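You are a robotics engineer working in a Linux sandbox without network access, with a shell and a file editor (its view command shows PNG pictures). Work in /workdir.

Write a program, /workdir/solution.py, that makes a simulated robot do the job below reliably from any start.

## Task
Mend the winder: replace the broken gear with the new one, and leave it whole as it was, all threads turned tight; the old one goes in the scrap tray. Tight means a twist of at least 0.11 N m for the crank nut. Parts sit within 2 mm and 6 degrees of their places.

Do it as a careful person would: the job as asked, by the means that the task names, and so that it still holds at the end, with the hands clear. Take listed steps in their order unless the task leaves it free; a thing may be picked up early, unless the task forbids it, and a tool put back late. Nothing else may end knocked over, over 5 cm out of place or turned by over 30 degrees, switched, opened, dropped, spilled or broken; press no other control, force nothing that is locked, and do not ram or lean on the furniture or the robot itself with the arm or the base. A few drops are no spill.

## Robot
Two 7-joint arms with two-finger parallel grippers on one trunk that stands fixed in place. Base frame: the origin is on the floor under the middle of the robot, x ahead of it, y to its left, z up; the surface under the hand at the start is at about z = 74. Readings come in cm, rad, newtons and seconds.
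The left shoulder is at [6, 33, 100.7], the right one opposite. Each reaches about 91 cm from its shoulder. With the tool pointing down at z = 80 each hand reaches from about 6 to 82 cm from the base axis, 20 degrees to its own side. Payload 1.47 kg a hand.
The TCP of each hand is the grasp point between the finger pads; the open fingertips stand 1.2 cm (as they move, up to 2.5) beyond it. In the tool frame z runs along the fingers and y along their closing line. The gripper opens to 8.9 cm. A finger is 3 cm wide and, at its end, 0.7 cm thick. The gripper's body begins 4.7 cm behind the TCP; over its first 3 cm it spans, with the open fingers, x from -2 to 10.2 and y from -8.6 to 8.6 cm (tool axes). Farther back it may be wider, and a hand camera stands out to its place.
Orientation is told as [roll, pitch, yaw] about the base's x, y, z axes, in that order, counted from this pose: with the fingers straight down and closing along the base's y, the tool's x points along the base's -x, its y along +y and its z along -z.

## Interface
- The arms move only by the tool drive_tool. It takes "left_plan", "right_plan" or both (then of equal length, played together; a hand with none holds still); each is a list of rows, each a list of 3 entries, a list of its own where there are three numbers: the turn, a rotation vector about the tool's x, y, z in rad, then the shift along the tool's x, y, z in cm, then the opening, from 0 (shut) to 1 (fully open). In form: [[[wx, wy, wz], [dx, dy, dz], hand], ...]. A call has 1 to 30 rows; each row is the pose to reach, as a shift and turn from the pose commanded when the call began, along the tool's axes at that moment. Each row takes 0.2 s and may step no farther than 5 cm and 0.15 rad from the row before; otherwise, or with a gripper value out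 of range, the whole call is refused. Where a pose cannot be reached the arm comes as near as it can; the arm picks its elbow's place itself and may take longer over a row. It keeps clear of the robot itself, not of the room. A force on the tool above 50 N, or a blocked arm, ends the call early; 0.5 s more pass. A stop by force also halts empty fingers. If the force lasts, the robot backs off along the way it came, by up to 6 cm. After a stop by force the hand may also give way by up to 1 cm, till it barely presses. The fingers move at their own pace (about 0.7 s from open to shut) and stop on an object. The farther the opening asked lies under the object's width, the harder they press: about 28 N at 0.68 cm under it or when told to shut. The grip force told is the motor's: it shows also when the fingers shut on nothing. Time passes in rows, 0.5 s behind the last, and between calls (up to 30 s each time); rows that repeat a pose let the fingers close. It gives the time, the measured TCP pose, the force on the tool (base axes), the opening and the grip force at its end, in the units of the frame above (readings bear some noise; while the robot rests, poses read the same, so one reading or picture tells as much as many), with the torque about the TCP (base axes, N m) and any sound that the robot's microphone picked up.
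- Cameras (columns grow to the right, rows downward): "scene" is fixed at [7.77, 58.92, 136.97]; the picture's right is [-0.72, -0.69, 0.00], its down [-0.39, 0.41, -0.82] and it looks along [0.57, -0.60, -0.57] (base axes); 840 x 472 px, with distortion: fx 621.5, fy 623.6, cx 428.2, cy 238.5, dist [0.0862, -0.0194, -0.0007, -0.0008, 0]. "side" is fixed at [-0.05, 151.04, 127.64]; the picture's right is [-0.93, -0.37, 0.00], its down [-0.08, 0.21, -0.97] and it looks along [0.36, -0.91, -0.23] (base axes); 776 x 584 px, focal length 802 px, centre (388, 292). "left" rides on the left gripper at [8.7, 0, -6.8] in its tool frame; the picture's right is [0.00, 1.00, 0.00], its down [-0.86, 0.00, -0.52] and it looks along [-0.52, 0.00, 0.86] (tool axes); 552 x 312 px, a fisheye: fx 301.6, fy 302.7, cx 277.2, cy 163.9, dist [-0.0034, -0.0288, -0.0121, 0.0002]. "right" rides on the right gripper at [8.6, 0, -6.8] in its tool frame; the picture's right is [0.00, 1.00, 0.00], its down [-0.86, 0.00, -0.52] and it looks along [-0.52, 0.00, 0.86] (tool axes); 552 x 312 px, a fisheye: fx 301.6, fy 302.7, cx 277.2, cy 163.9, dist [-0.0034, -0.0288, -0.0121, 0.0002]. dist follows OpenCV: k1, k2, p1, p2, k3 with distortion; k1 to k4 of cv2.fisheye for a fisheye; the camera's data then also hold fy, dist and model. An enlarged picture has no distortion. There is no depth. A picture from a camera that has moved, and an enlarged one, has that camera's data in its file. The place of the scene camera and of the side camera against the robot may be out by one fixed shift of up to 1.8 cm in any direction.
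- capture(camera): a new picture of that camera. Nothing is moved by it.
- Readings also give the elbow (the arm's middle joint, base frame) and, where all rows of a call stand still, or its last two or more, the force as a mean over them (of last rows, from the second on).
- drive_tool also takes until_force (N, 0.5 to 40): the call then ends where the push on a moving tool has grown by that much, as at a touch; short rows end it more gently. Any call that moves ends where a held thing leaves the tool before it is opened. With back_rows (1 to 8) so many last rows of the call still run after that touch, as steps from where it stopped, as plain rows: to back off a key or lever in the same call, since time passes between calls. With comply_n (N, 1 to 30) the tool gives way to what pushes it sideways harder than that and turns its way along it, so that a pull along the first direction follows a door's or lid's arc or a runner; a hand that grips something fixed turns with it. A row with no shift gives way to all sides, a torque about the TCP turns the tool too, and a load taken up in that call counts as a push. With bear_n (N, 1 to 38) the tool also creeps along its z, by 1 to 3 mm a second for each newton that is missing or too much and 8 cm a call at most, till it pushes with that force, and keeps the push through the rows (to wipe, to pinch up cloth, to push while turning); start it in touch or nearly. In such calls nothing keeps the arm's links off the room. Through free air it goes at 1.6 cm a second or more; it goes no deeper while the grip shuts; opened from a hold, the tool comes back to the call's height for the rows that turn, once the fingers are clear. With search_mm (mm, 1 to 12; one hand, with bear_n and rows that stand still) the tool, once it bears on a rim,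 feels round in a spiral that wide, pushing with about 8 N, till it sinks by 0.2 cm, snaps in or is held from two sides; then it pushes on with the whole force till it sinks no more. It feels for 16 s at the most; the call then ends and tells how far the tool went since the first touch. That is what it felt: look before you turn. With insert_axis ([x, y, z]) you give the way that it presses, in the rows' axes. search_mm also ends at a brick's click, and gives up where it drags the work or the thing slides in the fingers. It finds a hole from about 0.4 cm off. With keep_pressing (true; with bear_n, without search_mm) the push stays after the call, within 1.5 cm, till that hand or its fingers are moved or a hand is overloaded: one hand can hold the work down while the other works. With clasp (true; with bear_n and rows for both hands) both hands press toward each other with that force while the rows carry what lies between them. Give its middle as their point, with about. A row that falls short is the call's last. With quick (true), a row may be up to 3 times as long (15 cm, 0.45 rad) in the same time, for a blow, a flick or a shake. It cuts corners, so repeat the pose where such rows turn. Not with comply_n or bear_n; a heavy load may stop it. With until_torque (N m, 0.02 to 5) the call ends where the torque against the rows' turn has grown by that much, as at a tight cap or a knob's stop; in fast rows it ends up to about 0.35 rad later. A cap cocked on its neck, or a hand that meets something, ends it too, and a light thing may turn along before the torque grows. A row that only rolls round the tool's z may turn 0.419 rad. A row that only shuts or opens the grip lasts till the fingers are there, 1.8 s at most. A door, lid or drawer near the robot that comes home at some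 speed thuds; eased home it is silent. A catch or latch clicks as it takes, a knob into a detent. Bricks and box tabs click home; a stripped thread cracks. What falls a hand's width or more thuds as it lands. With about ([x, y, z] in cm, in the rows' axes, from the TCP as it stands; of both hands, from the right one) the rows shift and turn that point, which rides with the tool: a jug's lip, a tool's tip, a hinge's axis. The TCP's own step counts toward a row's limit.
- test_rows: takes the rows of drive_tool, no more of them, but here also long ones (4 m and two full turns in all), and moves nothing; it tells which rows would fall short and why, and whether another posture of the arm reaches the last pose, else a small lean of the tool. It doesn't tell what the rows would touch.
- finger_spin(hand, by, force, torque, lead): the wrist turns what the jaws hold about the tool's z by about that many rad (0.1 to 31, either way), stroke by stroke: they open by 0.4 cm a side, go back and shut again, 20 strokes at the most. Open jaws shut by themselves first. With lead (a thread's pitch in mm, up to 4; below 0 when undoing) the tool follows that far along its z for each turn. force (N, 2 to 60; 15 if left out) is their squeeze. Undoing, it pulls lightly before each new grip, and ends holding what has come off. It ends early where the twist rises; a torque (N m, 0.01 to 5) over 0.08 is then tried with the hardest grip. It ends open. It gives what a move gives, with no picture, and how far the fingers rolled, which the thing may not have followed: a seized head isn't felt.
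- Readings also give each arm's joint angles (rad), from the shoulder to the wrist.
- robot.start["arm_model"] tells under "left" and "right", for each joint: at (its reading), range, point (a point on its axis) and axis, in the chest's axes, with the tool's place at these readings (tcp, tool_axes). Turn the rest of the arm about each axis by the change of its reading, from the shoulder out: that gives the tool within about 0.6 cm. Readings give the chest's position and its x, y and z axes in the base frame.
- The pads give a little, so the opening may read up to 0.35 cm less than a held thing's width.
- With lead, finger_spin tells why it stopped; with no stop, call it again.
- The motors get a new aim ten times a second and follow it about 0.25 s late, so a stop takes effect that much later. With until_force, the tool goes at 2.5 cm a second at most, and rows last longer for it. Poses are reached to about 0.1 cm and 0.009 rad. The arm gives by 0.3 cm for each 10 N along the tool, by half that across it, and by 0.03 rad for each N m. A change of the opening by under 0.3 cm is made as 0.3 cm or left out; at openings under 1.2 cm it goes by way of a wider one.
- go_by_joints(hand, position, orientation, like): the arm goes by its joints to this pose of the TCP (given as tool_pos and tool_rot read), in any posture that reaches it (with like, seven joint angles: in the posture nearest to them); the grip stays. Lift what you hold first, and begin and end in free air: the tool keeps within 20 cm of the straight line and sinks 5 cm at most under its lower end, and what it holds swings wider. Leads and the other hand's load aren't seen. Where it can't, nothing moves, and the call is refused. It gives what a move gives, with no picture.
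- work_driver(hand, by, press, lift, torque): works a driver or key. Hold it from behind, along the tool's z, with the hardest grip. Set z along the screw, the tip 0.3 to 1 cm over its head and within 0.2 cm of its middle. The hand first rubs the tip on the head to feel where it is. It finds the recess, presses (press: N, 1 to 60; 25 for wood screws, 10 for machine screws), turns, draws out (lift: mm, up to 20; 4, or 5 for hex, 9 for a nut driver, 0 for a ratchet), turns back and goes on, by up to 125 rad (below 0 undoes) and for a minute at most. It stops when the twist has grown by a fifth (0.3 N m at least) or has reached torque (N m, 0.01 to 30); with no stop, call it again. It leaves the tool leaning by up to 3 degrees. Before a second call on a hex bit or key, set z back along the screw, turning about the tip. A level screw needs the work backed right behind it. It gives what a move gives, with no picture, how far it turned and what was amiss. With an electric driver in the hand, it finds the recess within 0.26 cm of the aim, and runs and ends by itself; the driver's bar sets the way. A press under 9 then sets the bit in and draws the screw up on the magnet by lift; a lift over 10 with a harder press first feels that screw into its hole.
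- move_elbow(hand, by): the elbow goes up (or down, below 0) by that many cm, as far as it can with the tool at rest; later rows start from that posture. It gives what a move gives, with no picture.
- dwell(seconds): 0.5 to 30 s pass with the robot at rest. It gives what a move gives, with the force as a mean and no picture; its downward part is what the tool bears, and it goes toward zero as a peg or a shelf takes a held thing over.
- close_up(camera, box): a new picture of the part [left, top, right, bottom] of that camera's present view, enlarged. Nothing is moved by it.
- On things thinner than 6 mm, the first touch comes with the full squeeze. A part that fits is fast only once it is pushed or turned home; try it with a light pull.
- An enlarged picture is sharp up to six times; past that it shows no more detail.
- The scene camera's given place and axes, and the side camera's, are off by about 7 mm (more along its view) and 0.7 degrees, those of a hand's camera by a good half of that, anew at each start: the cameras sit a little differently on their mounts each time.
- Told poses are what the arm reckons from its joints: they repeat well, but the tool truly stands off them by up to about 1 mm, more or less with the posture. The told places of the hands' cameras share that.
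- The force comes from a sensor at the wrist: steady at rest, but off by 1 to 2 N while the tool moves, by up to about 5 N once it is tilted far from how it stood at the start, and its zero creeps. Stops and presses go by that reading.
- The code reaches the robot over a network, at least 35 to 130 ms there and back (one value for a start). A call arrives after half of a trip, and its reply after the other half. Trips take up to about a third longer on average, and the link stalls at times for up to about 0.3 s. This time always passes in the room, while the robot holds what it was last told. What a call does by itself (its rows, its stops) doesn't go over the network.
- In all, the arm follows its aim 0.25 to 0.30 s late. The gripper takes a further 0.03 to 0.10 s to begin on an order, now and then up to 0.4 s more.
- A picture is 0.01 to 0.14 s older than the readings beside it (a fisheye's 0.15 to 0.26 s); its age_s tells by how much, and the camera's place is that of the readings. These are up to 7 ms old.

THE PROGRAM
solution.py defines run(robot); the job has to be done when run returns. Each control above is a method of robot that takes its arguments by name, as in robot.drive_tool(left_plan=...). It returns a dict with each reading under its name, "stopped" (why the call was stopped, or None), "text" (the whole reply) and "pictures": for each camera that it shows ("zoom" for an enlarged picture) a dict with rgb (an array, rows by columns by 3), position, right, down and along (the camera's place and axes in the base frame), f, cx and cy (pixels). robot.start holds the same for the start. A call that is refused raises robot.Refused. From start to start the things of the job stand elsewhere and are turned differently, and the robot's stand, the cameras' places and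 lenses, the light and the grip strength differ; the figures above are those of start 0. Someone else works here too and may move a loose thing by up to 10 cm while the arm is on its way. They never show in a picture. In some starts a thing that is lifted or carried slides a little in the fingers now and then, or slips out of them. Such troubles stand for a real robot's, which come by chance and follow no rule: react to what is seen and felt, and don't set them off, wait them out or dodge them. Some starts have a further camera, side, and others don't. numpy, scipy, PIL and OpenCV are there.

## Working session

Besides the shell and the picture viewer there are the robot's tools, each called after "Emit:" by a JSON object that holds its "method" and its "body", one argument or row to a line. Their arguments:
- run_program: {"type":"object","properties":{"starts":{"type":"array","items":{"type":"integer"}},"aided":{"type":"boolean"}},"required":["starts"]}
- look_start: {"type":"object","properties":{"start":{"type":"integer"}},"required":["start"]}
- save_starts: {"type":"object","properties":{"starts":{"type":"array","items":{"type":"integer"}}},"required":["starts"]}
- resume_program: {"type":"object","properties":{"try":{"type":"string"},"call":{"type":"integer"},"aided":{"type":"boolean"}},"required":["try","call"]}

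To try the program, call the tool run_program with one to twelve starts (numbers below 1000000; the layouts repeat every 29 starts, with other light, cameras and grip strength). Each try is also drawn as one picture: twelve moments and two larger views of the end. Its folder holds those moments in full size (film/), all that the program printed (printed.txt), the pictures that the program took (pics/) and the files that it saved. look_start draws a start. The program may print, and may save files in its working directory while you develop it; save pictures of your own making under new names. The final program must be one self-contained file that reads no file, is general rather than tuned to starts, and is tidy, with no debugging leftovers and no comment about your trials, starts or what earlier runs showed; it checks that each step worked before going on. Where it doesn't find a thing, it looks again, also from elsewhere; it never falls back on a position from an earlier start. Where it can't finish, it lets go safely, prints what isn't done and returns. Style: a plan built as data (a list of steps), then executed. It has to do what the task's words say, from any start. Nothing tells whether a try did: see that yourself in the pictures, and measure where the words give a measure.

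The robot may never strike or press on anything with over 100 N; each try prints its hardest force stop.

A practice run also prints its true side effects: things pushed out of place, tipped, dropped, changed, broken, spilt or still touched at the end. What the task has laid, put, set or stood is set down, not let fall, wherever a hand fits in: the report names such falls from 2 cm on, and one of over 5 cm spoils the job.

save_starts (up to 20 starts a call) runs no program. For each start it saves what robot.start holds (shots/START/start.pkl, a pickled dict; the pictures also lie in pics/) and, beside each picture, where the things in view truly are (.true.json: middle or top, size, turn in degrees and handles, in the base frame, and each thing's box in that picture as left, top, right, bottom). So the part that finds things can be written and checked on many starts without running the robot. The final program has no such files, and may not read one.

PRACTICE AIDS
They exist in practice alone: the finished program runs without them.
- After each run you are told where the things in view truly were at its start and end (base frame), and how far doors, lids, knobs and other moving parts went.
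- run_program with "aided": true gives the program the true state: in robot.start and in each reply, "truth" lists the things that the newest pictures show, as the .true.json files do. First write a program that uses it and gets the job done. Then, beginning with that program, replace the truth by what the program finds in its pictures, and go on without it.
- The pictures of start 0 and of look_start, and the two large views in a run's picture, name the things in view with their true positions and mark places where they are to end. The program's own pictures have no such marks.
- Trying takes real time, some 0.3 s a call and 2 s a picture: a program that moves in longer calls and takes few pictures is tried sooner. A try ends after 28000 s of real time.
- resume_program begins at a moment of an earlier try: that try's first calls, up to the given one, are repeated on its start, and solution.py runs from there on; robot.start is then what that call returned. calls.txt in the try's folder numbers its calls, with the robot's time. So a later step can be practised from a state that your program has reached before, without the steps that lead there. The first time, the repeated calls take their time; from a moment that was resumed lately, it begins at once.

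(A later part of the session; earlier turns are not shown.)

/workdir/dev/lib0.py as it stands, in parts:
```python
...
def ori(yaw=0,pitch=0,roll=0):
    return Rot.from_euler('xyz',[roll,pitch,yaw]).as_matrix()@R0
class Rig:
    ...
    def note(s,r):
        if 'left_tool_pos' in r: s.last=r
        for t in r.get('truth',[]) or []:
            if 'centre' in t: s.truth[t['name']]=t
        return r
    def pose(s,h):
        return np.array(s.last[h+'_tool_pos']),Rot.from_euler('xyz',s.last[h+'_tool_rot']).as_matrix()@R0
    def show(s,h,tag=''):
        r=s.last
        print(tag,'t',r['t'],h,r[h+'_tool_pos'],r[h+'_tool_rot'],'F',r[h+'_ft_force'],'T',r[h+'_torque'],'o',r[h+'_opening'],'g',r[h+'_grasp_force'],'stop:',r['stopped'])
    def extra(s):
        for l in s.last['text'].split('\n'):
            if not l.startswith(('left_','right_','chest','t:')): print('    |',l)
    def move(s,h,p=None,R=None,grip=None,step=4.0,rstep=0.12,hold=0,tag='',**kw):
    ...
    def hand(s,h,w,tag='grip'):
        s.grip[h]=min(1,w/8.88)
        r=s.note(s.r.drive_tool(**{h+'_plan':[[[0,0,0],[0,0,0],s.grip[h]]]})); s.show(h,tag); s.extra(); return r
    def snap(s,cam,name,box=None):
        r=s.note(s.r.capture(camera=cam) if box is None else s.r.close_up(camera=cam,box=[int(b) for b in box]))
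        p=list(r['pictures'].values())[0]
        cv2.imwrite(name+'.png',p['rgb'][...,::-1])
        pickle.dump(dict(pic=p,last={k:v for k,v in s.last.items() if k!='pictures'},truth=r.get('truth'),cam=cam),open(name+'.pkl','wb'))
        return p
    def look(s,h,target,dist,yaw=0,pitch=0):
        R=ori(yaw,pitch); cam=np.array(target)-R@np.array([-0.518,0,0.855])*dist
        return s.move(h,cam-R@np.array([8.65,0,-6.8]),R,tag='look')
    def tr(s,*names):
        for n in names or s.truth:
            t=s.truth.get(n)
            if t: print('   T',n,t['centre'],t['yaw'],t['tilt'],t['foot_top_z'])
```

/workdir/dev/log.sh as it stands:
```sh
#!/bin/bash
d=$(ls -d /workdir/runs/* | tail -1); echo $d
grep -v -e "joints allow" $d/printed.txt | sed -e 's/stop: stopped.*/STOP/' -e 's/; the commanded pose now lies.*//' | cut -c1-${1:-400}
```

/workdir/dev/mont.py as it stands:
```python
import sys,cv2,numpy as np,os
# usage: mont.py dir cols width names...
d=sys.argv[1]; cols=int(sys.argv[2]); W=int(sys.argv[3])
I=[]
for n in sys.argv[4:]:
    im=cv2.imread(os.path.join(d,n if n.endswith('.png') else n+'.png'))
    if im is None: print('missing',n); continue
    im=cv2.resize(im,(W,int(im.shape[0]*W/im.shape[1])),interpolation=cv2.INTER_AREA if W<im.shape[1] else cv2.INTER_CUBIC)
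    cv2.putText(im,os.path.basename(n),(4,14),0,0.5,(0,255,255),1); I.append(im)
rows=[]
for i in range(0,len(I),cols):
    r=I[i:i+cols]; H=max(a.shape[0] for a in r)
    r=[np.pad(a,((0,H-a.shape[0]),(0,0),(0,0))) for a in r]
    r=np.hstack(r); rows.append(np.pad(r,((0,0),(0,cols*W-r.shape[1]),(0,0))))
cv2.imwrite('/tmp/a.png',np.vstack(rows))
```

```bash
cd /workdir; python3 dev/mont.py runs/006_start0 3 500 n0 n1 n2_3 n1s n2s_0 n2s_3; cat runs/006_start0/calls.txt | tail -15
```

```text
15 30.0 s drive_tool
16 30.1 s capture
17 30.1 s close_up
18 75.3 s finger_spin
19 75.4 s capture
20 75.5 s close_up
21 110.6 s finger_spin
22 110.7 s capture
23 110.8 s close_up
24 146.3 s finger_spin
25 146.4 s capture
26 146.5 s close_up
27 182.0 s finger_spin
28 182.1 s capture
29 182.2 s close_up
```

View /tmp/a.png

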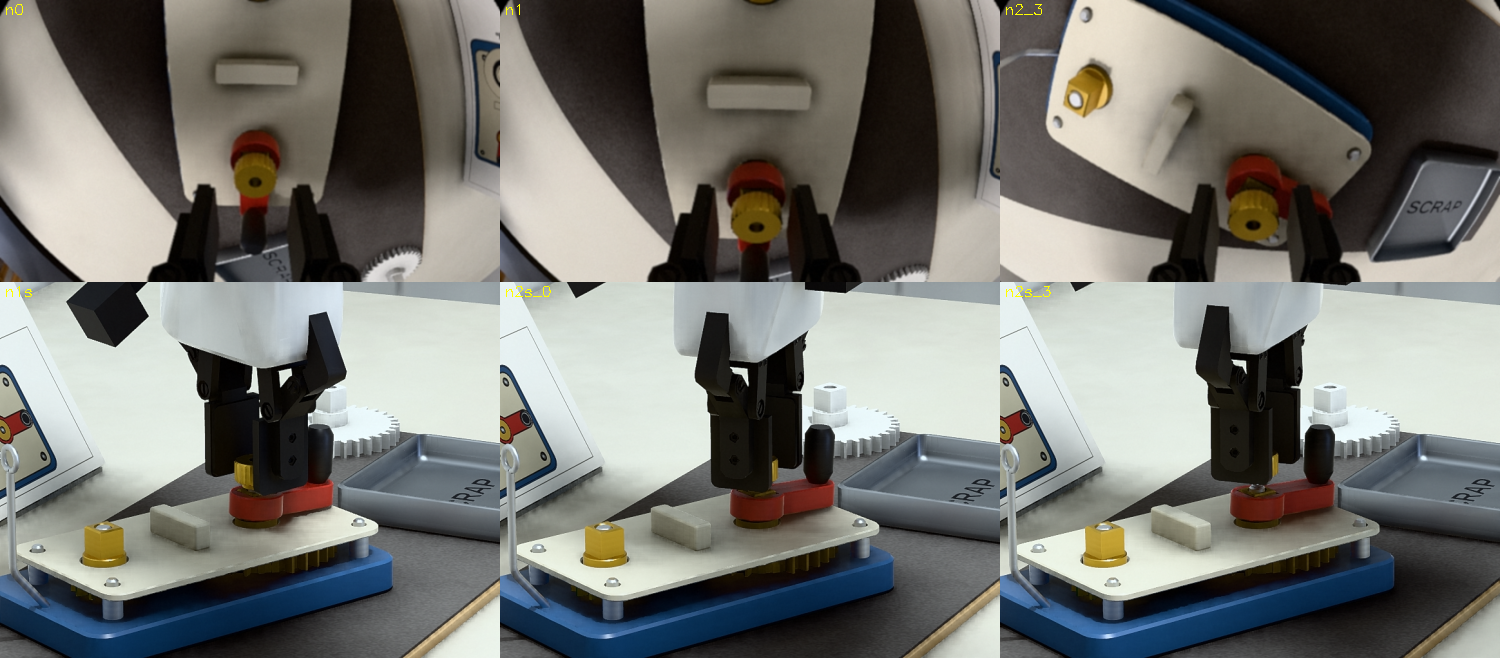

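```bash
cd /workdir; cat > dev/e4.py <<'EOF'
def run(robot):
    g=Rig(robot); T=dict(g.truth); L='left'
    for i in range(14):
        r=g.note(robot.finger_spin(hand=L,by=-3.14,force=25,lead=-1.0)); g.show(L,'spin'); g.extra()
        g.snap('side',f'n2s_{i}',[310,300,420,400]); g.tr('crank nut','winder crank','winder base')
        if r['left_opening']<2.4: break
    g.grip[L]=1.4/8.88
    p,R=g.pose(L)
    g.move(L,p+[0,0,1],step=0.2,tag='lift'); g.snap(L,'n3'); g.snap(L,'n3z',[226,180,326,280]); g.snap('side','n3s',[310,300,420,400]);g.tr('crank nut','winder crank','winder base')
    g.move(L,p+[0,0,4],tag='lift'); g.snap(L,'n4'); g.snap(L,'n4z',[206,130,346,270]); g.snap('side','n4s',[310,300,420,400])
EOF
cat dev/lib0.py dev/e4.py > solution.py
```

```text
(no output)
```

Emit:
{"method": "resume_program", "body": {
  "try": "runs/006_start0",
  "call": 27,
  "aided": true
}}

```text
start 0: the program ran to its end; ended at 284 s after 18 calls; force stops 0; side effects: winder nut is still touched; picture: runs/007_start0/film.png
truly, at the start (base frame, cm): winder base middle [60.4, 18.5, 80.1], turned -119.0 degrees; new gear middle [64.1, -11.7, 76.4], turned -112.0 degrees; gear guard middle [59.8, 17.5, 78.8], turned -119.0 degrees; winder crank middle [57.0, 12.6, 80.7], turned -119.0 degrees; winding cone middle [62.6, 22.5, 83.3], turned -119.0 degrees; crank nut middle [57.9, 14.2, 80.9], turned -119.0 degrees; broken gear middle [57.9, 14.2, 78.3], turned -119.0 degrees; scrap tray top [52.2, -2.5, 75.2], turned -4.0 degrees; scrap tray middle [52.2, -2.5, 75.8], turned -94.0 degrees; winder parts board middle [58.9, 18.3, 74.4], turned -94.0 degrees
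truly, at the end (base frame, cm): winder base middle [60.3, 18.5, 80.1], turned -120.0 degrees; new gear middle [64.1, -11.7, 76.4], turned -112.0 degrees; spindle pinion middle [62.6, 22.5, 78.3], turned -120.0 degrees; gear guard middle [59.7, 17.5, 78.8], turned -120.0 degrees; winder crank middle [57.0, 12.6, 80.7], turned -120.0 degrees; winding cone middle [66.0, 46.1, 79.5], turned -121.0 degrees; crank nut middle [57.8, 14.2, 86.0], turned 15.0 degrees; broken gear middle [57.9, 14.2, 78.3], turned -120.0 degrees; scrap tray top [52.2, -2.5, 75.2], turned -4.0 degrees; winder parts board middle [58.9, 18.3, 74.4], turned -94.0 degrees; scrap tray middle [52.2, -2.5, 75.8], turned -94.0 degrees; winder leaflet middle [86.0, 17.3, 87.3], turned -94.0 degrees
spin t 204.3 left [57.9, 14.17, 83.52] [-0.019, 0.0, -3.109] F [0.3, 0.3, -0.5] T [-0.04, 0.06, 0.0] o 3.15 g 0.2 stop: None
    | fingers rolled: -3.142
    | strokes: 3
   T crank nut [57.9, 14.2, 81.3] 24.0 0 [80.6, 82.0]
   T winder crank [57.0, 12.6, 80.7] -120.0 4 [78.4, 82.9]
   T winder base [60.3, 18.5, 80.1] -120.0 0 [74.8, 85.4]
spin t 227.0 left [58.01, 14.17, 83.6] [-0.025, 0.002, -3.105] F [0.6, 0.1, -0.7] T [-0.01, 0.1, -0.01] o 3.15 g 0.0 stop: None
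    | fingers rolled: -3.142
    | strokes: 3
   T crank nut [57.9, 14.2, 81.4] -156.0 0 [80.7, 82.1]
   T winder crank [57.0, 12.6, 80.7] -120.0 4 [78.4, 82.9]
   T winder base [60.3, 18.5, 80.1] -120.0 0 [74.8, 85.4]
spin t 249.4 left [57.89, 14.15, 83.66] [-0.024, 0.0, -3.102] F [0.3, 0.2, -0.4] T [-0.03, 0.06, -0.01] o 3.15 g 0.0 stop: None
    | fingers rolled: -3.142
    | strokes: 3
   T crank nut [57.9, 14.2, 81.4] 25.0 0 [80.7, 82.1]
   T winder crank [57.0, 12.6, 80.7] -120.0 4 [78.4, 82.9]
   T winder base [60.3, 18.5, 80.1] -120.0 0 [74.8, 85.4]
spin t 272.2 left [57.91, 14.17, 83.72] [-0.026, 0.0, -3.099] F [0.0, 0.0, -0.4] T [0.01, 0.01, -0.02] o 3.15 g 0.1 stop: None
    | fingers rolled: -3.142
    | strokes: 3
   T crank nut [57.9, 14.2, 81.5] -155.0 0 [80.8, 82.2]
   T winder crank [57.0, 12.6, 80.7] -120.0 4 [78.4, 82.9]
   T winder base [60.3, 18.5, 80.1] -120.0 0 [74.8, 85.4]
spin t 281.1 left [57.91, 14.14, 84.28] [0.026, 0.009, -0.133] F [0.1, 0.1, -0.7] T [0.0, 0.01, -0.02] o 2.04 g 27.5 stop: it has come off its thread and is still held
    | fingers rolled: -2.967
    | strokes: 2
    | stopped: it has come off its thread and is still held
   T crank nut [57.9, 14.2, 82.0] 15.0 3 [81.3, 82.8]
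   T winder crank [57.0, 12.6, 80.7] -120.0 4 [78.4, 82.9]
   T winder base [60.3, 18.5, 80.1] -120.0 0 [74.8, 85.4]
lift t 282.8 left [57.95, 14.1, 85.31] [0.026, 0.009, -0.133] F [0.3, 0.1, -0.6] T [-0.02, 0.06, -0.01] o 2.04 g 27.8 stop: None
    | left joints allow a turn about the tool's z of: [6.283, -0.349]
   T crank nut [57.9, 14.2, 83.0] 15.0 3 [82.3, 83.8]
   T winder crank [57.0, 12.6, 80.7] -120.0 4 [78.4, 82.9]
   T winder base [60.3, 18.5, 80.1] -120.0 0 [74.8, 85.4]
lift t 283.8 left [57.87, 14.11, 88.16] [0.026, 0.01, -0.133] F [0.2, -0.3, -0.6] T [0.03, 0.05, -0.02] o 2.04 g 27.9 stop: None
    | left joints allow a turn about the tool's z of: [6.283, -0.349]
```

```bash
cd /workdir; dev/log.sh
```

```text
/workdir/runs/007_start0
spin t 204.3 left [57.9, 14.17, 83.52] [-0.019, 0.0, -3.109] F [0.3, 0.3, -0.5] T [-0.04, 0.06, 0.0] o 3.15 g 0.2 stop: None
    | fingers rolled: -3.142
    | strokes: 3
   T crank nut [57.9, 14.2, 81.3] 24.0 0 [80.6, 82.0]
   T winder crank [57.0, 12.6, 80.7] -120.0 4 [78.4, 82.9]
   T winder base [60.3, 18.5, 80.1] -120.0 0 [74.8, 85.4]
spin t 227.0 left [58.01, 14.17, 83.6] [-0.025, 0.002, -3.105] F [0.6, 0.1, -0.7] T [-0.01, 0.1, -0.01] o 3.15 g 0.0 stop: None
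    | fingers rolled: -3.142
    | strokes: 3
   T crank nut [57.9, 14.2, 81.4] -156.0 0 [80.7, 82.1]
   T winder crank [57.0, 12.6, 80.7] -120.0 4 [78.4, 82.9]
   T winder base [60.3, 18.5, 80.1] -120.0 0 [74.8, 85.4]
spin t 249.4 left [57.89, 14.15, 83.66] [-0.024, 0.0, -3.102] F [0.3, 0.2, -0.4] T [-0.03, 0.06, -0.01] o 3.15 g 0.0 stop: None
    | fingers rolled: -3.142
    | strokes: 3
   T crank nut [57.9, 14.2, 81.4] 25.0 0 [80.7, 82.1]
   T winder crank [57.0, 12.6, 80.7] -120.0 4 [78.4, 82.9]
   T winder base [60.3, 18.5, 80.1] -120.0 0 [74.8, 85.4]
spin t 272.2 left [57.91, 14.17, 83.72] [-0.026, 0.0, -3.099] F [0.0, 0.0, -0.4] T [0.01, 0.01, -0.02] o 3.15 g 0.1 stop: None
    | fingers rolled: -3.142
    | strokes: 3
   T crank nut [57.9, 14.2, 81.5] -155.0 0 [80.8, 82.2]
   T winder crank [57.0, 12.6, 80.7] -120.0 4 [78.4, 82.9]
   T winder base [60.3, 18.5, 80.1] -120.0 0 [74.8, 85.4]
spin t 281.1 left [57.91, 14.14, 84.28] [0.026, 0.009, -0.133] F [0.1, 0.1, -0.7] T [0.0, 0.01, -0.02] o 2.04 g 27.5 stop: it has come off its thread and is still held
    | fingers rolled: -2.967
    | strokes: 2
    | stopped: it has come off its thread and is still held
   T crank nut [57.9, 14.2, 82.0] 15.0 3 [81.3, 82.8]
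   T winder crank [57.0, 12.6, 80.7] -120.0 4 [78.4, 82.9]
   T winder base [60.3, 18.5, 80.1] -120.0 0 [74.8, 85.4]
lift t 282.8 left [57.95, 14.1, 85.31] [0.026, 0.009, -0.133] F [0.3, 0.1, -0.6] T [-0.02, 0.06, -0.01] o 2.04 g 27.8 stop: None
   T crank nut [57.9, 14.2, 83.0] 15.0 3 [82.3, 83.8]
   T winder crank [57.0, 12.6, 80.7] -120.0 4 [78.4, 82.9]
   T winder base [60.3, 18.5, 80.1] -120.0 0 [74.8, 85.4]
lift t 283.8 left [57.87, 14.11, 88.16] [0.026, 0.01, -0.133] F [0.2, -0.3, -0.6] T [0.03, 0.05, -0.02] o 2.04 g 27.9 stop: None
```

```bash
cd /workdir; python3 dev/mont.py runs/007_start0 3 500 n3 n4 n3s n3z n4z n4s
```

```text
(no output)
```

View /tmp/a.png

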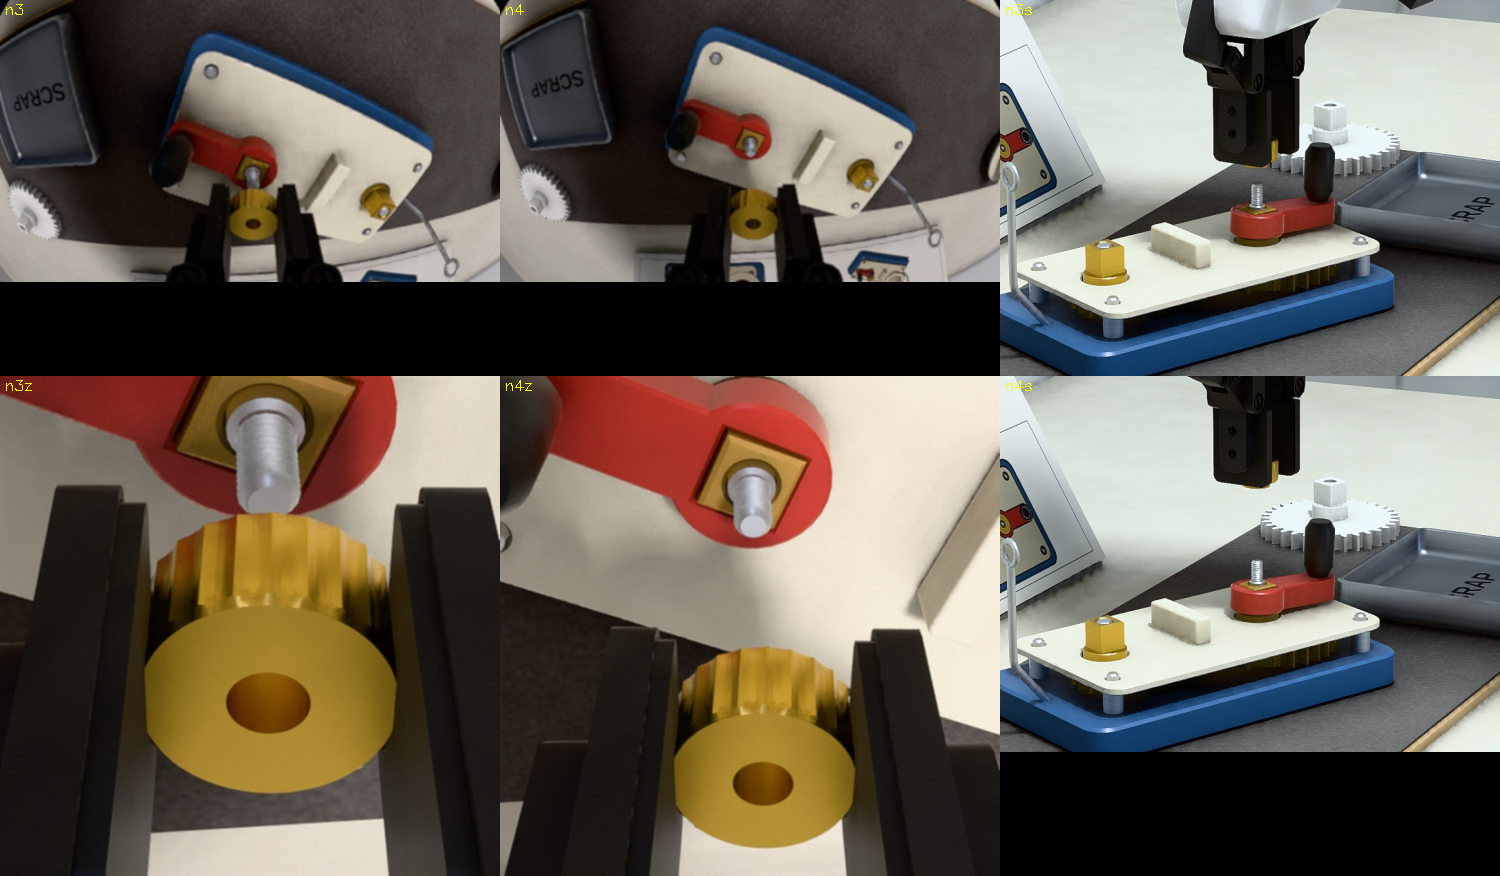

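```bash
cd /workdir; cat >> dev/lib0.py <<'EOF'
    def zoom(s,h,name,pt,half=60):
        p,R=s.pose(h); cam=p+R@np.array([8.65,0,-6.8]); d=R.T@(np.array(pt)-cam)
        x,y,z=d@[0,1,0],d@[-.855,0,-.518],d@[-.518,0,.855]; r=math.hypot(x,y)+1e-9; th=math.atan2(r,z)
        u,v=277+302*th*x/r,164+302*th*y/r
        return s.snap(h,name,[max(0,u-half),max(0,v-half),min(552,u+half),min(312,v+half)])
    def orbit(s,h,name,pt,yaws,dist=17,half=100,pitch=0):
        for i,y in enumerate(yaws):
            s.look(h,pt,dist,y,pitch); s.move(h,hold=1); s.zoom(h,f'{name}{i}',pt,half)
EOF
cat > dev/e5.py <<'EOF'
def run(robot):
    g=Rig(robot); T=dict(g.truth); L='left'
    g.grip[L]=1.4/8.88
    psi=math.radians(-119.6); ex=np.array([math.cos(psi),math.sin(psi),0]); ey=np.array([-ex[1],ex[0],0]); O=np.array([57.9,14.2,0]); Z=np.array([0,0,1.])
    R=ori(psi)
    g.move(L,O+Z*93,R); g.move(L,[53,46,93],R); g.move(L,[53,46,78.3],R); g.move(L,[53,46,76],R,step=0.2,until_force=3,tag='touch'); g.hand(L,3.5); g.move(L,[53,46,93],R)
    g.tr('crank nut')
    g.move(L,O+Z*93,R)
    g.orbit(L,'a',O-3.8*ex+Z*78.3,[psi+1.2,psi,psi-1.57,psi-3.0],dist=24,half=130)
    g.move(L,O+Z*93,ori(psi-1.5));
    P=O+3.1*ex
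    g.move(L,P+Z*93,R,grip=3.6); g.move(L,P+Z*86,R);g.snap(L,'c0'); g.zoom(L,'c0z',O+ex+Z*80,70)
    g.move(L,P+Z*81.15,R,step=1,hold=1); g.snap(L,'c1'); g.hand(L,1.0); g.snap(L,'c2'); g.zoom(L,'c2z',O+Z*80,50); g.tr('winder crank')
    g.move(L,P+Z*83,R,step=0.2,tag='lift'); g.zoom(L,'c3z',O+Z*81,50)
    g.move(L,P+Z*85,R,step=0.5,tag='lift'); g.zoom(L,'c4z',O+Z*82,60); g.snap('side','c4s',[310,290,420,390])
    g.move(L,P+Z*93,R); g.move(L,[52,36,93],R); g.move(L,[52,36,78.3],R); g.move(L,[52,36,76],R,step=0.2,until_force=3,tag='touch'); g.hand(L,3.5); g.move(L,[52,36,93],R); g.tr('winder crank')
    g.orbit(L,'b',np.array([52,36,75.5])-1.3*ex,[psi+1.2,psi,psi-1.57],dist=19,half=75)
    g.move(L,O+Z*93,ori(psi-1.57));
    g.orbit(L,'d',O-3.8*ex+Z*78.3,[psi-1.57],dist=24,half=130)
    g.tr()
EOF
cat dev/lib0.py dev/e5.py > solution.py; tail -3 runs/007_start0/calls.txt
```

```text
43 283.9 s capture
44 283.9 s close_up
45 284.0 s close_up
```

Emit:
{"method": "resume_program", "body": {
  "try": "runs/007_start0",
  "call": 42,
  "aided": true
}}

```text
start 0: the program ran to its end; ended at 355 s after 53 calls; force stops 0; side effects: none; picture: runs/008_start0/film.png
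truly, at the start (base frame, cm): winder base middle [60.4, 18.5, 80.1], turned -119.0 degrees; new gear middle [64.1, -11.7, 76.4], turned -112.0 degrees; gear guard middle [59.8, 17.5, 78.8], turned -119.0 degrees; winder crank middle [57.0, 12.6, 80.7], turned -119.0 degrees; winding cone middle [62.6, 22.5, 83.3], turned -119.0 degrees; crank nut middle [57.9, 14.2, 80.9], turned -119.0 degrees; broken gear middle [57.9, 14.2, 78.3], turned -119.0 degrees; scrap tray top [52.2, -2.5, 75.2], turned -4.0 degrees; scrap tray middle [52.2, -2.5, 75.8], turned -94.0 degrees; winder parts board middle [58.9, 18.3, 74.4], turned -94.0 degrees
truly, at the end (base frame, cm): winder base middle [60.3, 18.5, 80.1], turned -120.0 degrees; new gear middle [64.1, -11.7, 76.4], turned -112.0 degrees; spindle pinion middle [62.6, 22.5, 78.3], turned -120.0 degrees; gear guard middle [59.7, 17.5, 78.8], turned -120.0 degrees; winder crank middle [52.8, 37.2, 76.9], turned -120.0 degrees; winding cone middle [66.0, 46.1, 79.5], turned -121.0 degrees; crank nut middle [53.0, 45.9, 75.5], turned -97.0 degrees; broken gear middle [57.9, 14.2, 78.3], turned -120.0 degrees; scrap tray top [52.2, -2.5, 75.2], turned -4.0 degrees; winder parts board middle [58.9, 18.3, 74.4], turned -94.0 degrees; winder leaflet middle [86.0, 17.3, 87.3], turned -94.0 degrees; scrap tray middle [52.2, -2.5, 75.8], turned -94.0 degrees
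.1, -0.3] T [0.02, 0.06, -0.01] o 3.49 g 0.1 stop: None
    | left joints allow a turn about the tool's z of: [5.061, -1.571]
 t 342.0 left [51.93, 38.05, 84.87] [-0.002, 0.0, -0.887] F [0.3, -0.1, -0.3] T [0.01, 0.05, -0.01] o 3.49 g 0.1 stop: None
    | left joints allow a turn about the tool's z of: [5.061, -1.571]
look t 344.9 left [53.19, 38.2, 84.96] [-0.005, 0.002, -2.087] F [0.4, -0.2, -0.3] T [0.03, 0.08, -0.01] o 3.49 g 0.1 stop: None
    | left joints allow a turn about the tool's z of: [4.014, -2.793]
 t 345.9 left [53.29, 38.16, 84.94] [-0.005, 0.002, -2.086] F [0.5, -0.1, -0.4] T [0.03, 0.1, -0.01] o 3.49 g 0.0 stop: None
    | left joints allow a turn about the tool's z of: [4.014, -2.793]
look t 349.3 left [53.66, 36.52, 84.93] [-0.002, 0.002, 2.622] F [0.5, 0.1, -0.6] T [0.0, 0.09, -0.02] o 3.49 g 0.1 stop: None
    | left joints allow a turn about the tool's z of: [2.443, -4.363]
 t 350.3 left [53.65, 36.53, 84.92] [-0.002, 0.002, 2.625] F [0.3, 0.0, -0.5] T [0.01, 0.06, -0.02] o 3.49 g 0.0 stop: None
    | left joints allow a turn about the tool's z of: [2.443, -4.363]
 t 352.4 left [57.91, 14.26, 93.01] [-0.004, 0.0, 2.627] F [0.5, 0.3, -0.7] T [-0.04, 0.08, 0.01] o 3.49 g 0.1 stop: None
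    | left joints allow a turn about the tool's z of: [2.967, -3.84]
look t 354.2 left [63.07, 15.51, 92.13] [0.005, 0.0, 2.623] F [0.4, -0.4, -0.5] T [0.04, 0.06, -0.02] o 3.49 g 0.0 stop: None
    | left joints allow a turn about the tool's z of: [2.967, -3.665]
 t 355.2 left [63.06, 15.51, 92.1] [0.005, 0.0, 2.623] F [0.4, -0.2, -0.4] T [0.03, 0.06, -0.01] o 3.49 g 0.1 stop: None
    | left joints allow a turn about the tool's z of: [2.967, -3.665]
   T winder base [60.3, 18.5, 80.1] -120.0 0 [74.8, 85.4]
   T new gear [64.1, -11.7, 76.4] -112.0 0 [74.8, 78.1]
   T spindle pinion [62.6, 22.5, 78.3] -120.0 0 [76.7, 80.0]
   T gear guard [59.7, 17.5, 78.8] -120.0 0 [77.9, 79.7]
   T winder crank [52.8, 37.2, 76.9] -120.0 0 [74.8, 79.0]
   T winding cone [66.0, 46.1, 79.5] -121.0 0 [74.8, 84.3]
   T crank nut [53.0, 45.9, 75.5] -97.0 0 [74.8, 76.2]
   T broken gear [57.9, 14.2, 78.3] -120.0 0 [76.7, 80.0]
   T winder parts board [58.9, 18.3, 74.4] -94.0 0 [74.0, 74.8]
   T scrap tray [52.2, -2.5, 75.8] -94.0 0 [74.8, 76.8]
   T winder leaflet [86.0, 17.3, 87.3] -94.0 0 [74.0, 100.5]
   T lavender soap [57.0, 70.0, 75.0] -95.0 0 [74.0, 76.0]
   T cedar ring [58.0, 78.0, 74.8] 90.0 0 [74.0, 75.7]
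   T folded jumper [40.4, 85.5, 78.3] -89.0 0 [77.1, 79.6]
```

```bash
cd /workdir; dev/log.sh; d=$(ls -d runs/* | tail -1); python3 dev/mont.py $d 4 450 a0 a1 a2 a3 c0z c2z c3z c4z b0 b1 b2 d0
```

```text
/workdir/runs/008_start0
 t 287.8 left [57.92, 14.19, 93.11] [0.002, 0.002, -2.084] F [0.3, -0.1, -0.7] T [0.0, 0.06, -0.03] o 2.04 g 27.6 stop: None
 t 290.4 left [53.08, 46.12, 93.01] [-0.004, 0.0, -2.091] F [0.2, 0.1, -0.8] T [-0.03, 0.04, -0.01] o 2.04 g 27.6 stop: None
 t 291.9 left [52.98, 45.97, 78.22] [0.002, 0.0, -2.084] F [0.2, 0.2, -0.4] T [-0.01, 0.03, -0.01] o 2.04 g 27.7 stop: None
touch t 293.4 left [53.06, 45.94, 77.75] [0.002, 0.0, -2.085] F [0.1, 0.0, -0.3] T [0.01, 0.02, -0.02] o 2.04 g 27.5 STOP
    | stopped in row 5 (left hand): the force on the tool changed by as much as was asked
grip t 294.4 left [53.05, 45.94, 77.74] [0.002, 0.0, -2.085] F [0.1, -0.1, -0.2] T [0.03, 0.02, -0.02] o 3.49 g 0.0 stop: None
 t 295.8 left [52.98, 46.02, 92.97] [0.002, 0.002, -2.084] F [0.1, 0.0, -0.3] T [-0.01, 0.03, -0.01] o 3.49 g 0.1 stop: None
   T crank nut [53.0, 45.9, 75.5] -97.0 0 [74.8, 76.2]
 t 298.2 left [57.76, 14.15, 93.11] [-0.001, 0.002, -2.093] F [0.5, 0.0, 0.1] T [0.02, 0.07, -0.02] o 3.49 g 0.1 stop: None
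look t 301.0 left [57.34, 20.45, 91.95] [-0.004, -0.003, -0.889] F [0.1, -0.1, -0.4] T [0.01, 0.03, -0.01] o 3.49 g 0.1 stop: None
 t 302.0 left [57.37, 20.45, 91.96] [-0.003, -0.002, -0.89] F [0.3, -0.1, -0.3] T [0.01, 0.06, -0.01] o 3.49 g 0.0 stop: None
look t 304.7 left [61.72, 20.73, 92.02] [-0.003, -0.002, -2.086] F [0.2, -0.1, 0.0] T [0.01, 0.03, -0.01] o 3.49 g 0.1 stop: None
 t 305.7 left [61.67, 20.81, 92.07] [-0.004, -0.002, -2.082] F [0.0, -0.1, -0.3] T [0.01, 0.01, -0.01] o 3.49 g 0.0 stop: None
look t 309.2 left [63.08, 15.7, 91.97] [-0.002, 0.0, 2.62] F [0.2, -0.2, -0.5] T [0.04, 0.04, -0.02] o 3.49 g 0.1 stop: None
 t 310.2 left [63.05, 15.65, 91.97] [0.0, 0.0, 2.621] F [0.2, 0.0, -0.4] T [0.0, 0.04, -0.02] o 3.49 g 0.0 stop: None
look t 313.3 left [58.35, 13.94, 92.04] [-0.005, -0.002, 1.194] F [0.4, 0.4, -0.2] T [-0.05, 0.07, -0.02] o 3.49 g 0.0 stop: None
 t 314.3 left [58.37, 13.94, 92.03] [-0.005, -0.002, 1.197] F [0.4, 0.0, -0.4] T [-0.01, 0.06, -0.02] o 3.49 g 0.0 stop: None
 t 317.5 left [57.96, 14.23, 92.96] [0.003, -0.004, 2.696] F [0.2, 0.1, -0.4] T [-0.01, 0.05, -0.01] o 3.49 g 0.1 stop: None
 t 320.7 left [56.28, 11.48, 93.07] [0.005, 0.0, -2.086] F [0.3, 0.1, -0.4] T [-0.01, 0.05, -0.01] o 3.49 g 0.1 stop: None
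 t 321.9 left [56.37, 11.55, 85.99] [-0.003, 0.002, -2.091] F [0.3, -0.1, -0.5] T [0.02, 0.05, -0.02] o 3.44 g 0.1 stop: None
 t 323.8 left [56.37, 11.46, 81.12] [0.002, -0.002, -2.082] F [0.4, 0.0, -0.3] T [-0.01, 0.07, -0.01] o 3.49 g 0.1 stop: None
grip t 325.1 left [56.37, 11.46, 81.13] [0.004, -0.002, -2.082] F [0.4, -0.2, -0.2] T [0.02, 0.07, -0.01] o 1.76 g 21.0 stop: None
   T winder crank [57.0, 12.6, 80.7] -120.0 4 [78.4, 83.0]
lift t 327.8 left [56.44, 11.46, 83.03] [-0.004, 0.001, -2.091] F [0.3, 0.0, -0.8] T [0.0, 0.06, -0.01] o 1.76 g 20.9 stop: None
lift t 329.3 left [56.32, 11.57, 84.98] [-0.005, 0.001, -2.091] F [0.4, 0.0, -0.7] T [0.0, 0.06, -0.02] o 1.76 g 20.5 stop: None
 t 330.7 left [56.29, 11.55, 93.01] [0.003, -0.002, -2.082] F [0.4, 0.0, -0.5] T [0.01, 0.06, -0.01] o 1.76 g 20.6 stop: None
 t 332.7 left [51.98, 35.99, 92.95] [-0.002, 0.0, -2.084] F [0.4, -0.3, -0.6] T [0.04, 0.08, 0.0] o 1.76 g 20.5 stop: None
 t 334.1 left [52.19, 35.97, 78.27] [0.002, 0.002, -2.093] F [0.7, -0.1, -0.5] T [0.0, 0.09, 0.0] o 1.76 g 20.7 stop: None
touch t 336.0 left [52.09, 35.96, 77.55] [0.0, 0.002, -2.093] F [0.7, -0.2, -0.6] T [0.03, 0.11, -0.01] o 1.76 g 20.4 STOP
    | stopped in row 7 (left hand): the force on the tool changed by as much as was asked
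grip t 337.0 left [52.1, 35.95, 77.56] [0.002, 0.002, -2.093] F [0.5, -0.2, -0.4] T [0.03, 0.08, -0.02] o 3.49 g 0.0 stop: None
 t 338.4 left [51.93, 36.05, 93.09] [0.002, -0.004, -2.084] F [0.5, -0.3, -0.5] T [0.03, 0.1, -0.02] o 3.49 g 0.1 stop: None
   T winder crank [52.8, 37.2, 76.9] -120.0 0 [74.8, 79.0]
look t 341.0 left [51.94, 38.05, 84.88] [-0.004, 0.002, -0.883] F [0.3, -0.1, -0.3] T [0.02, 0.06, -0.01] o 3.49 g 0.1 stop: None
 t 342.0 left [51.93, 38.05, 84.87] [-0.002, 0.0, -0.887] F [0.3, -0.1, -0.3] T [0.01, 0.05, -0.01] o 3.49 g 0.1 stop: None
look t 344.9 left [53.19, 38.2, 84.96] [-0.005, 0.002, -2.087] F [0.4, -0.2, -0.3] T [0.03, 0.08, -0.01] o 3.49 g 0.1 stop: None
 t 345.9 left [53.29, 38.16, 84.94] [-0.005, 0.002, -2.086] F [0.5, -0.1, -0.4] T [0.03, 0.1, -0.01] o 3.49 g 0.0 stop: None
look t 349.3 left [53.66, 36.52, 84.93] [-0.002, 0.002, 2.622] F [0.5, 0.1, -0.6] T [0.0, 0.09, -0.02] o 3.49 g 0.1 stop: None
 t 350.3 left [53.65, 36.53, 84.92] [-0.002, 0.002, 2.625] F [0.3, 0.0, -0.5] T [0.01, 0.06, -0.02] o 3.49 g 0.0 stop: None
 t 352.4 left [57.91, 14.26, 93.01] [-0.004, 0.0, 2.627] F [0.5, 0.3, -0.7] T [-0.04, 0.08, 0.01] o 3.49 g 0.1 stop: None
look t 354.2 left [63.07, 15.51, 92.13] [0.005, 0.0, 2.623] F [0.4, -0.4, -0.5] T [0.04, 0.06, -0.02] o 3.49 g 0.0 stop: None
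 t 355.2 left [63.06, 15.51, 92.1] [0.005, 0.0, 2.623] F [0.4, -0.2, -0.4] T [0.03, 0.06, -0.01] o 3.49 g 0.1 stop: None
   T winder base [60.3, 18.5, 80.1] -120.0 0 [74.8, 85.4]
   T new gear [64.1, -11.7, 76.4] -112.0 0 [74.8, 78.1]
   T spindle pinion [62.6, 22.5, 78.3] -120.0 0 [76.7, 80.0]
   T gear guard [59.7, 17.5, 78.8] -120.0 0 [77.9, 79.7]
   T winder crank [52.8, 37.2, 76.9] -120.0 0 [74.8, 79.0]
   T winding cone [66.0, 46.1, 79.5] -121.0 0 [74.8, 84.3]
   T crank nut [53.0, 45.9, 75.5] -97.0 0 [74.8, 76.2]
   T broken gear [57.9, 14.2, 78.3] -120.0 0 [76.7, 80.0]
   T winder parts board [58.9, 18.3, 74.4] -94.0 0 [74.0, 74.8]
   T scrap tray [52.2, -2.5, 75.8] -94.0 0 [74.8, 76.8]
   T winder leaflet [86.0, 17.3, 87.3] -94.0 0 [74.0, 100.5]
   T lavender soap [57.0, 70.0, 75.0] -95.0 0 [74.0, 76.0]
   T cedar ring [58.0, 78.0, 74.8] 90.0 0 [74.0, 75.7]
   T folded jumper [40.4, 85.5, 78.3] -89.0 0 [77.1, 79.6]
```

View /tmp/a.png

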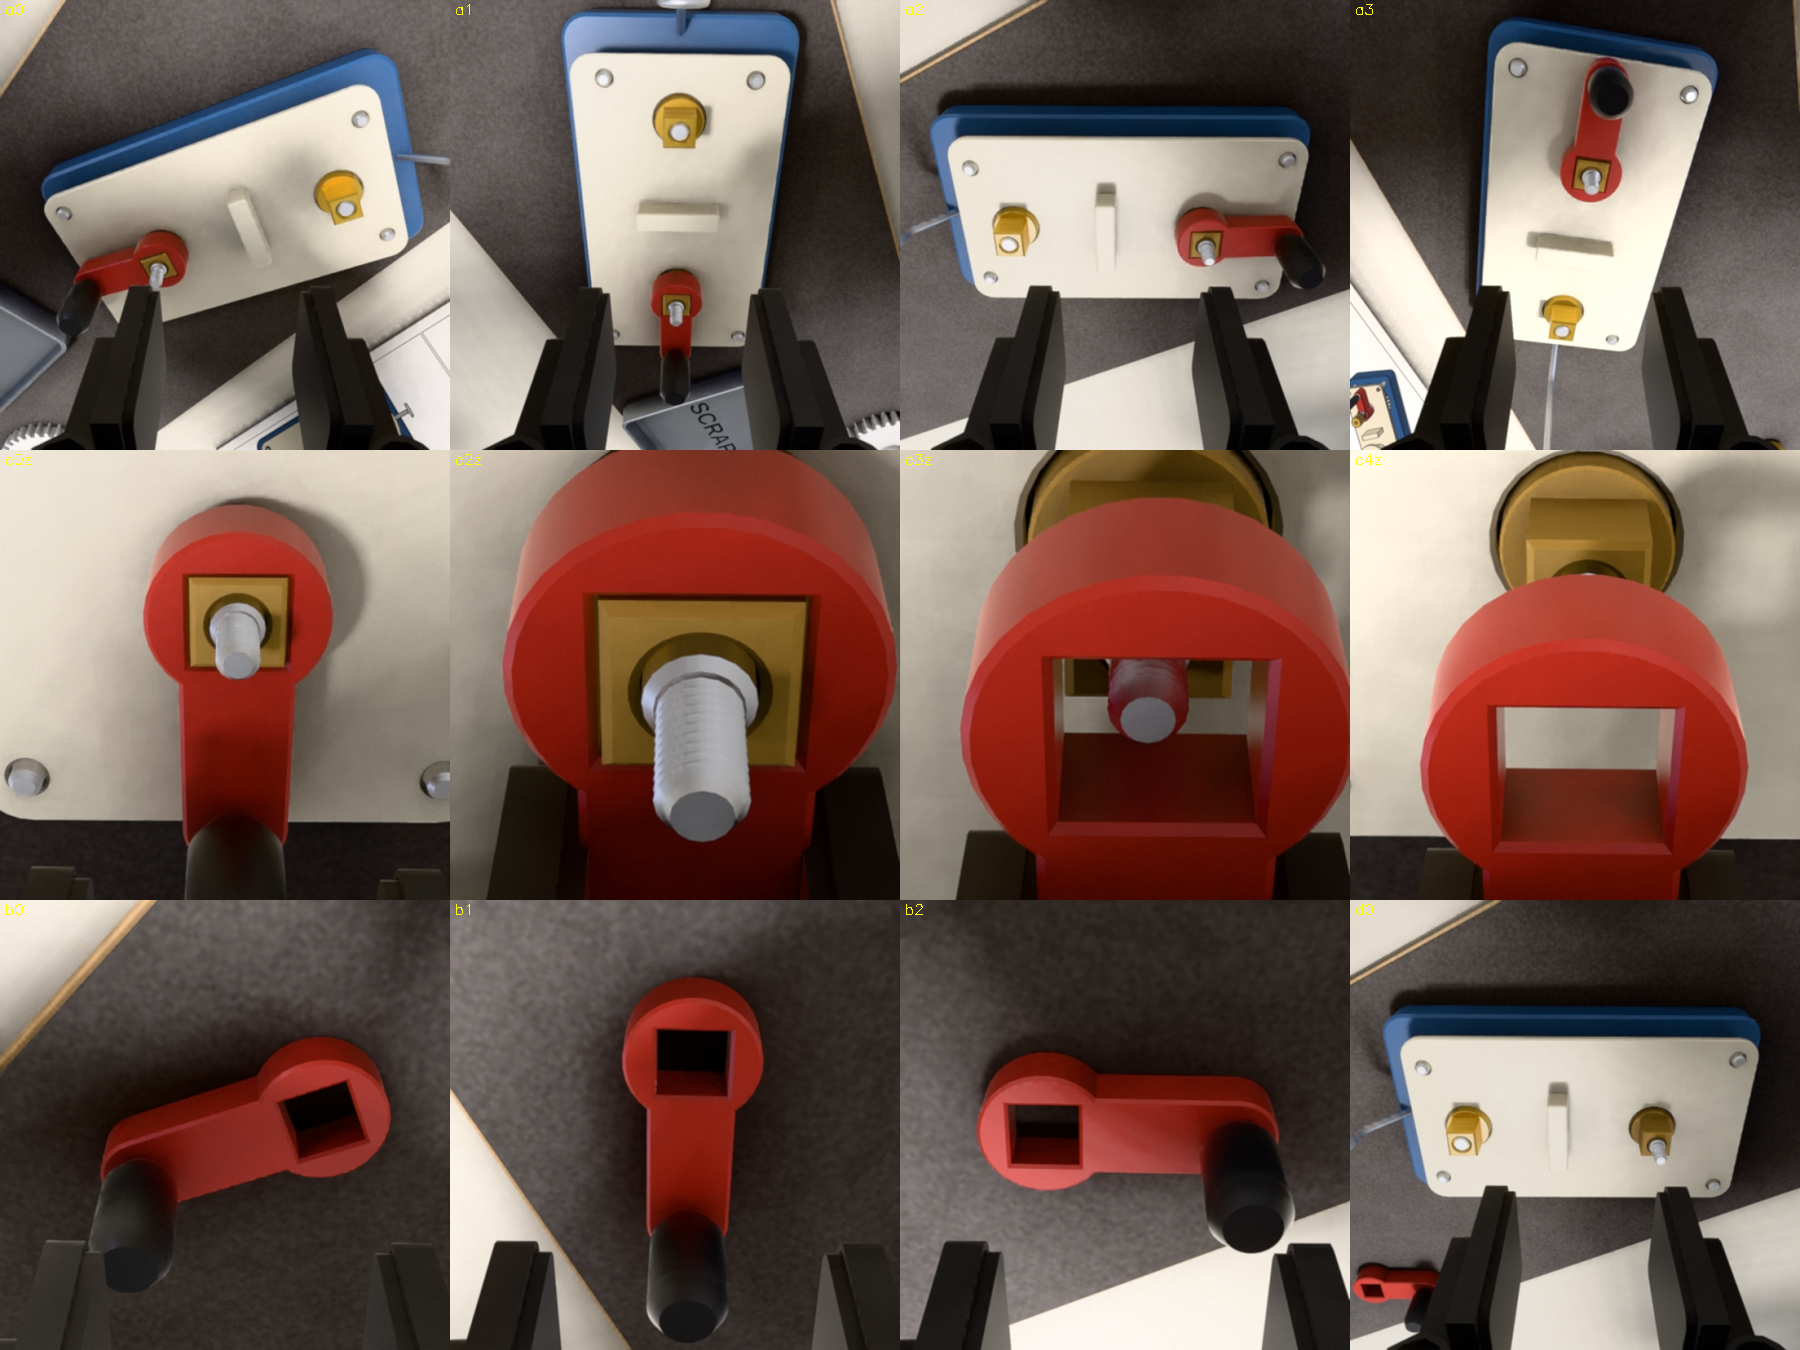

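```bash
cd /workdir; cat > dev/e6.py <<'EOF'
def run(robot):
    g=Rig(robot); T=dict(g.truth); L='left'
    psi=math.radians(-119.6); ex=np.array([math.cos(psi),math.sin(psi),0]); ey=np.array([-ex[1],ex[0],0]); O=np.array([57.9,14.2,0]); Z=np.array([0,0,1.])
    R=ori(psi-math.pi/2)
    P=O-4.6*ex
    g.move(L,P+Z*86,R,grip=2.6); g.snap(L,'g0')
    g.move(L,P+Z*81.0,R,step=1,hold=1); g.snap(L,'g1'); g.hand(L,0); g.snap(L,'g2'); g.tr('gear guard')
    g.move(L,P+Z*82,R,step=0.2,tag='lift'); g.snap(L,'g3')
    g.move(L,P+Z*85,R,step=0.5,tag='lift'); g.snap(L,'g4'); g.snap('side','g4s',[290,290,420,400]); g.tr('gear guard')
    g.move(L,P+Z*93,R); g.snap(L,'g5')
    Q=np.array([39,20,0]);R2=ori(-math.pi)
    g.move(L,Q+Z*93,R2); g.move(L,Q+Z*78,R2); g.move(L,Q+Z*75,R2,step=0.2,until_force=3,tag='touch'); g.hand(L,8.88); g.move(L,Q+Z*90,R2); g.tr('gear guard')
    g.zoom(L,'g6',Q+Z*74.4,150)
    g.move(L,O+Z*93,R)
    g.orbit(L,'h',O-3.8*ex+Z*77.5,[psi-3.0,psi-1.57,psi,psi+1.2],dist=24,half=130)
    g.move(L,O+Z*87,ori(psi),grip=3); g.zoom(L,'k0',O+Z*78,100)
    g.zoom(L,'k1',O-5*ex+Z*77.5,60)
    R=ori(psi)
    g.move(L,O+Z*81.3,R,step=1,hold=1); g.hand(L,0.6); g.snap(L,'k2')
    g.move(L,O+Z*83,R,step=0.2,tag='lift'); g.snap(L,'k3'); g.tr()
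    g.move(L,O+Z*87,R,step=0.5,tag='lift'); g.snap(L,'k4'); g.zoom(L,'k4z',O+Z*84,100); g.snap('side','k4s',[290,290,420,400])
    g.move(L,O+Z*92,R); g.snap(L,'k5')
    Q=np.array([52.2,-2.5,0]); R2=ori(-math.pi/2)
    g.move(L,Q+Z*92,R2); g.move(L,Q+Z*81,R2); g.move(L,Q+Z*78,R2,step=0.2,until_force=3,tag='touch'); g.hand(L,8.88); g.move(L,Q+Z*92,R2); g.zoom(L,'k6',Q+Z*76,100)
    g.move(L,O+Z*93,R)
    g.orbit(L,'m',O-3.8*ex+Z*77.5,[psi+1.2,psi,psi-1.57,psi-3.0],dist=24,half=130)
    g.snap('side','m4s',[290,290,420,400])
    g.tr()
EOF
cat dev/lib0.py dev/e6.py > solution.py; tail -1 runs/008_start0/calls.txt
```

```text
95 355.2 s close_up
```

Emit:
{"method": "resume_program", "body": {
  "try": "runs/008_start0",
  "call": 94,
  "aided": true
}}

```text
start 0: the program ran to its end; ended at 431 s after 66 calls; force stops 0; side effects: none; picture: runs/009_start0/film.png
truly, at the start (base frame, cm): winder base middle [60.4, 18.5, 80.1], turned -119.0 degrees; new gear middle [64.1, -11.7, 76.4], turned -112.0 degrees; gear guard middle [59.8, 17.5, 78.8], turned -119.0 degrees; winder crank middle [57.0, 12.6, 80.7], turned -119.0 degrees; winding cone middle [62.6, 22.5, 83.3], turned -119.0 degrees; crank nut middle [57.9, 14.2, 80.9], turned -119.0 degrees; broken gear middle [57.9, 14.2, 78.3], turned -119.0 degrees; scrap tray top [52.2, -2.5, 75.2], turned -4.0 degrees; scrap tray middle [52.2, -2.5, 75.8], turned -94.0 degrees; winder parts board middle [58.9, 18.3, 74.4], turned -94.0 degrees
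truly, at the end (base frame, cm): winder base middle [60.2, 18.4, 80.1], turned -119.0 degrees; new gear middle [64.1, -11.7, 76.4], turned -112.0 degrees; idler gear middle [60.8, 19.4, 77.2], turned -116.0 degrees; spindle pinion middle [62.5, 22.5, 78.3], turned -121.0 degrees; gear guard middle [52.1, 1.2, 77.6], turned -90.0 degrees; winder crank middle [52.8, 37.2, 76.9], turned -120.0 degrees; winding cone middle [66.0, 46.0, 79.5], turned -121.0 degrees; crank nut middle [53.0, 45.9, 75.5], turned -97.0 degrees; broken gear middle [52.2, -2.6, 76.8], turned -90.0 degrees; scrap tray top [52.2, -2.5, 75.2], turned -4.0 degrees; winder parts board middle [58.9, 18.3, 74.4], turned -94.0 degrees; scrap tray middle [52.2, -2.5, 75.8], turned -94.0 degrees; winder leaflet middle [86.0, 17.3, 87.3], turned -94.0 degrees
turn about the tool's z of: [5.411, -1.047]
 t 414.9 left [57.91, 14.16, 93.03] [0.002, -0.004, -2.087] F [0.6, -0.1, -0.2] T [0.02, 0.09, -0.02] o 8.84 g 0.1 stop: None
    | left joints allow a turn about the tool's z of: [4.538, -2.269]
look t 417.5 left [57.39, 20.47, 91.22] [-0.003, 0.0, -0.887] F [0.5, 0.1, -0.5] T [0.0, 0.07, -0.01] o 8.84 g 0.1 stop: None
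    | left joints allow a turn about the tool's z of: [5.585, -1.222]
 t 418.5 left [57.39, 20.49, 91.2] [-0.003, 0.0, -0.89] F [0.5, 0.1, -0.4] T [0.0, 0.08, 0.0] o 8.84 g 0.1 stop: None
    | left joints allow a turn about the tool's z of: [5.585, -1.222]
look t 421.4 left [61.63, 20.8, 91.24] [0.002, -0.002, -2.084] F [0.3, 0.2, -0.3] T [-0.02, 0.04, -0.01] o 8.84 g 0.0 stop: None
    | left joints allow a turn about the tool's z of: [4.363, -2.269]
 t 422.4 left [61.63, 20.8, 91.24] [0.002, -0.002, -2.082] F [0.3, 0.3, -0.4] T [-0.02, 0.04, -0.01] o 8.84 g 0.2 stop: None
    | left joints allow a turn about the tool's z of: [4.363, -2.269]
look t 425.9 left [63.08, 15.64, 91.17] [-0.005, -0.002, 2.625] F [0.2, 0.2, -0.6] T [0.0, 0.03, -0.01] o 8.84 g 0.0 stop: None
    | left joints allow a turn about the tool's z of: [2.967, -3.665]
 t 426.9 left [63.07, 15.62, 91.19] [-0.004, -0.002, 2.627] F [0.2, 0.1, -0.6] T [0.01, 0.04, -0.02] o 8.84 g 0.2 stop: None
    | left joints allow a turn about the tool's z of: [2.967, -3.665]
look t 430.0 left [58.33, 14.03, 91.24] [0.0, -0.003, 1.19] F [0.4, 0.2, -0.6] T [-0.02, 0.05, -0.01] o 8.84 g 0.0 stop: None
    | left joints allow a turn about the tool's z of: [1.571, -5.236]
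 t 431.0 left [58.34, 14.02, 91.21] [0.002, -0.003, 1.194] F [0.5, 0.3, -0.4] T [-0.03, 0.08, -0.01] o 8.84 g 0.1 stop: None
    | left joints allow a turn about the tool's z of: [1.571, -5.236]
   T winder base [60.2, 18.4, 80.1] -119.0 0 [74.8, 85.4]
   T new gear [64.1, -11.7, 76.4] -112.0 0 [74.8, 78.1]
   T spindle pinion [62.5, 22.5, 78.3] -121.0 0 [76.7, 80.0]
   T gear guard [52.1, 1.2, 77.6] -90.0 4 [76.1, 79.0]
   T winder crank [52.8, 37.2, 76.9] -120.0 0 [74.8, 79.0]
   T winding cone [66.0, 46.0, 79.5] -121.0 0 [74.8, 84.3]
   T crank nut [53.0, 45.9, 75.5] -97.0 0 [74.8, 76.2]
   T broken gear [52.2, -2.6, 76.8] -90.0 0 [75.2, 78.5]
   T winder parts board [58.9, 18.3, 74.4] -94.0 0 [74.0, 74.8]
   T winder leaflet [86.0, 17.3, 87.3] -94.0 0 [74.0, 100.5]
   T scrap tray [52.2, -2.5, 75.8] -94.0 0 [74.8, 76.8]
   T idler gear [60.8, 19.4, 77.2] -116.0 0 [76.7, 77.7]
```

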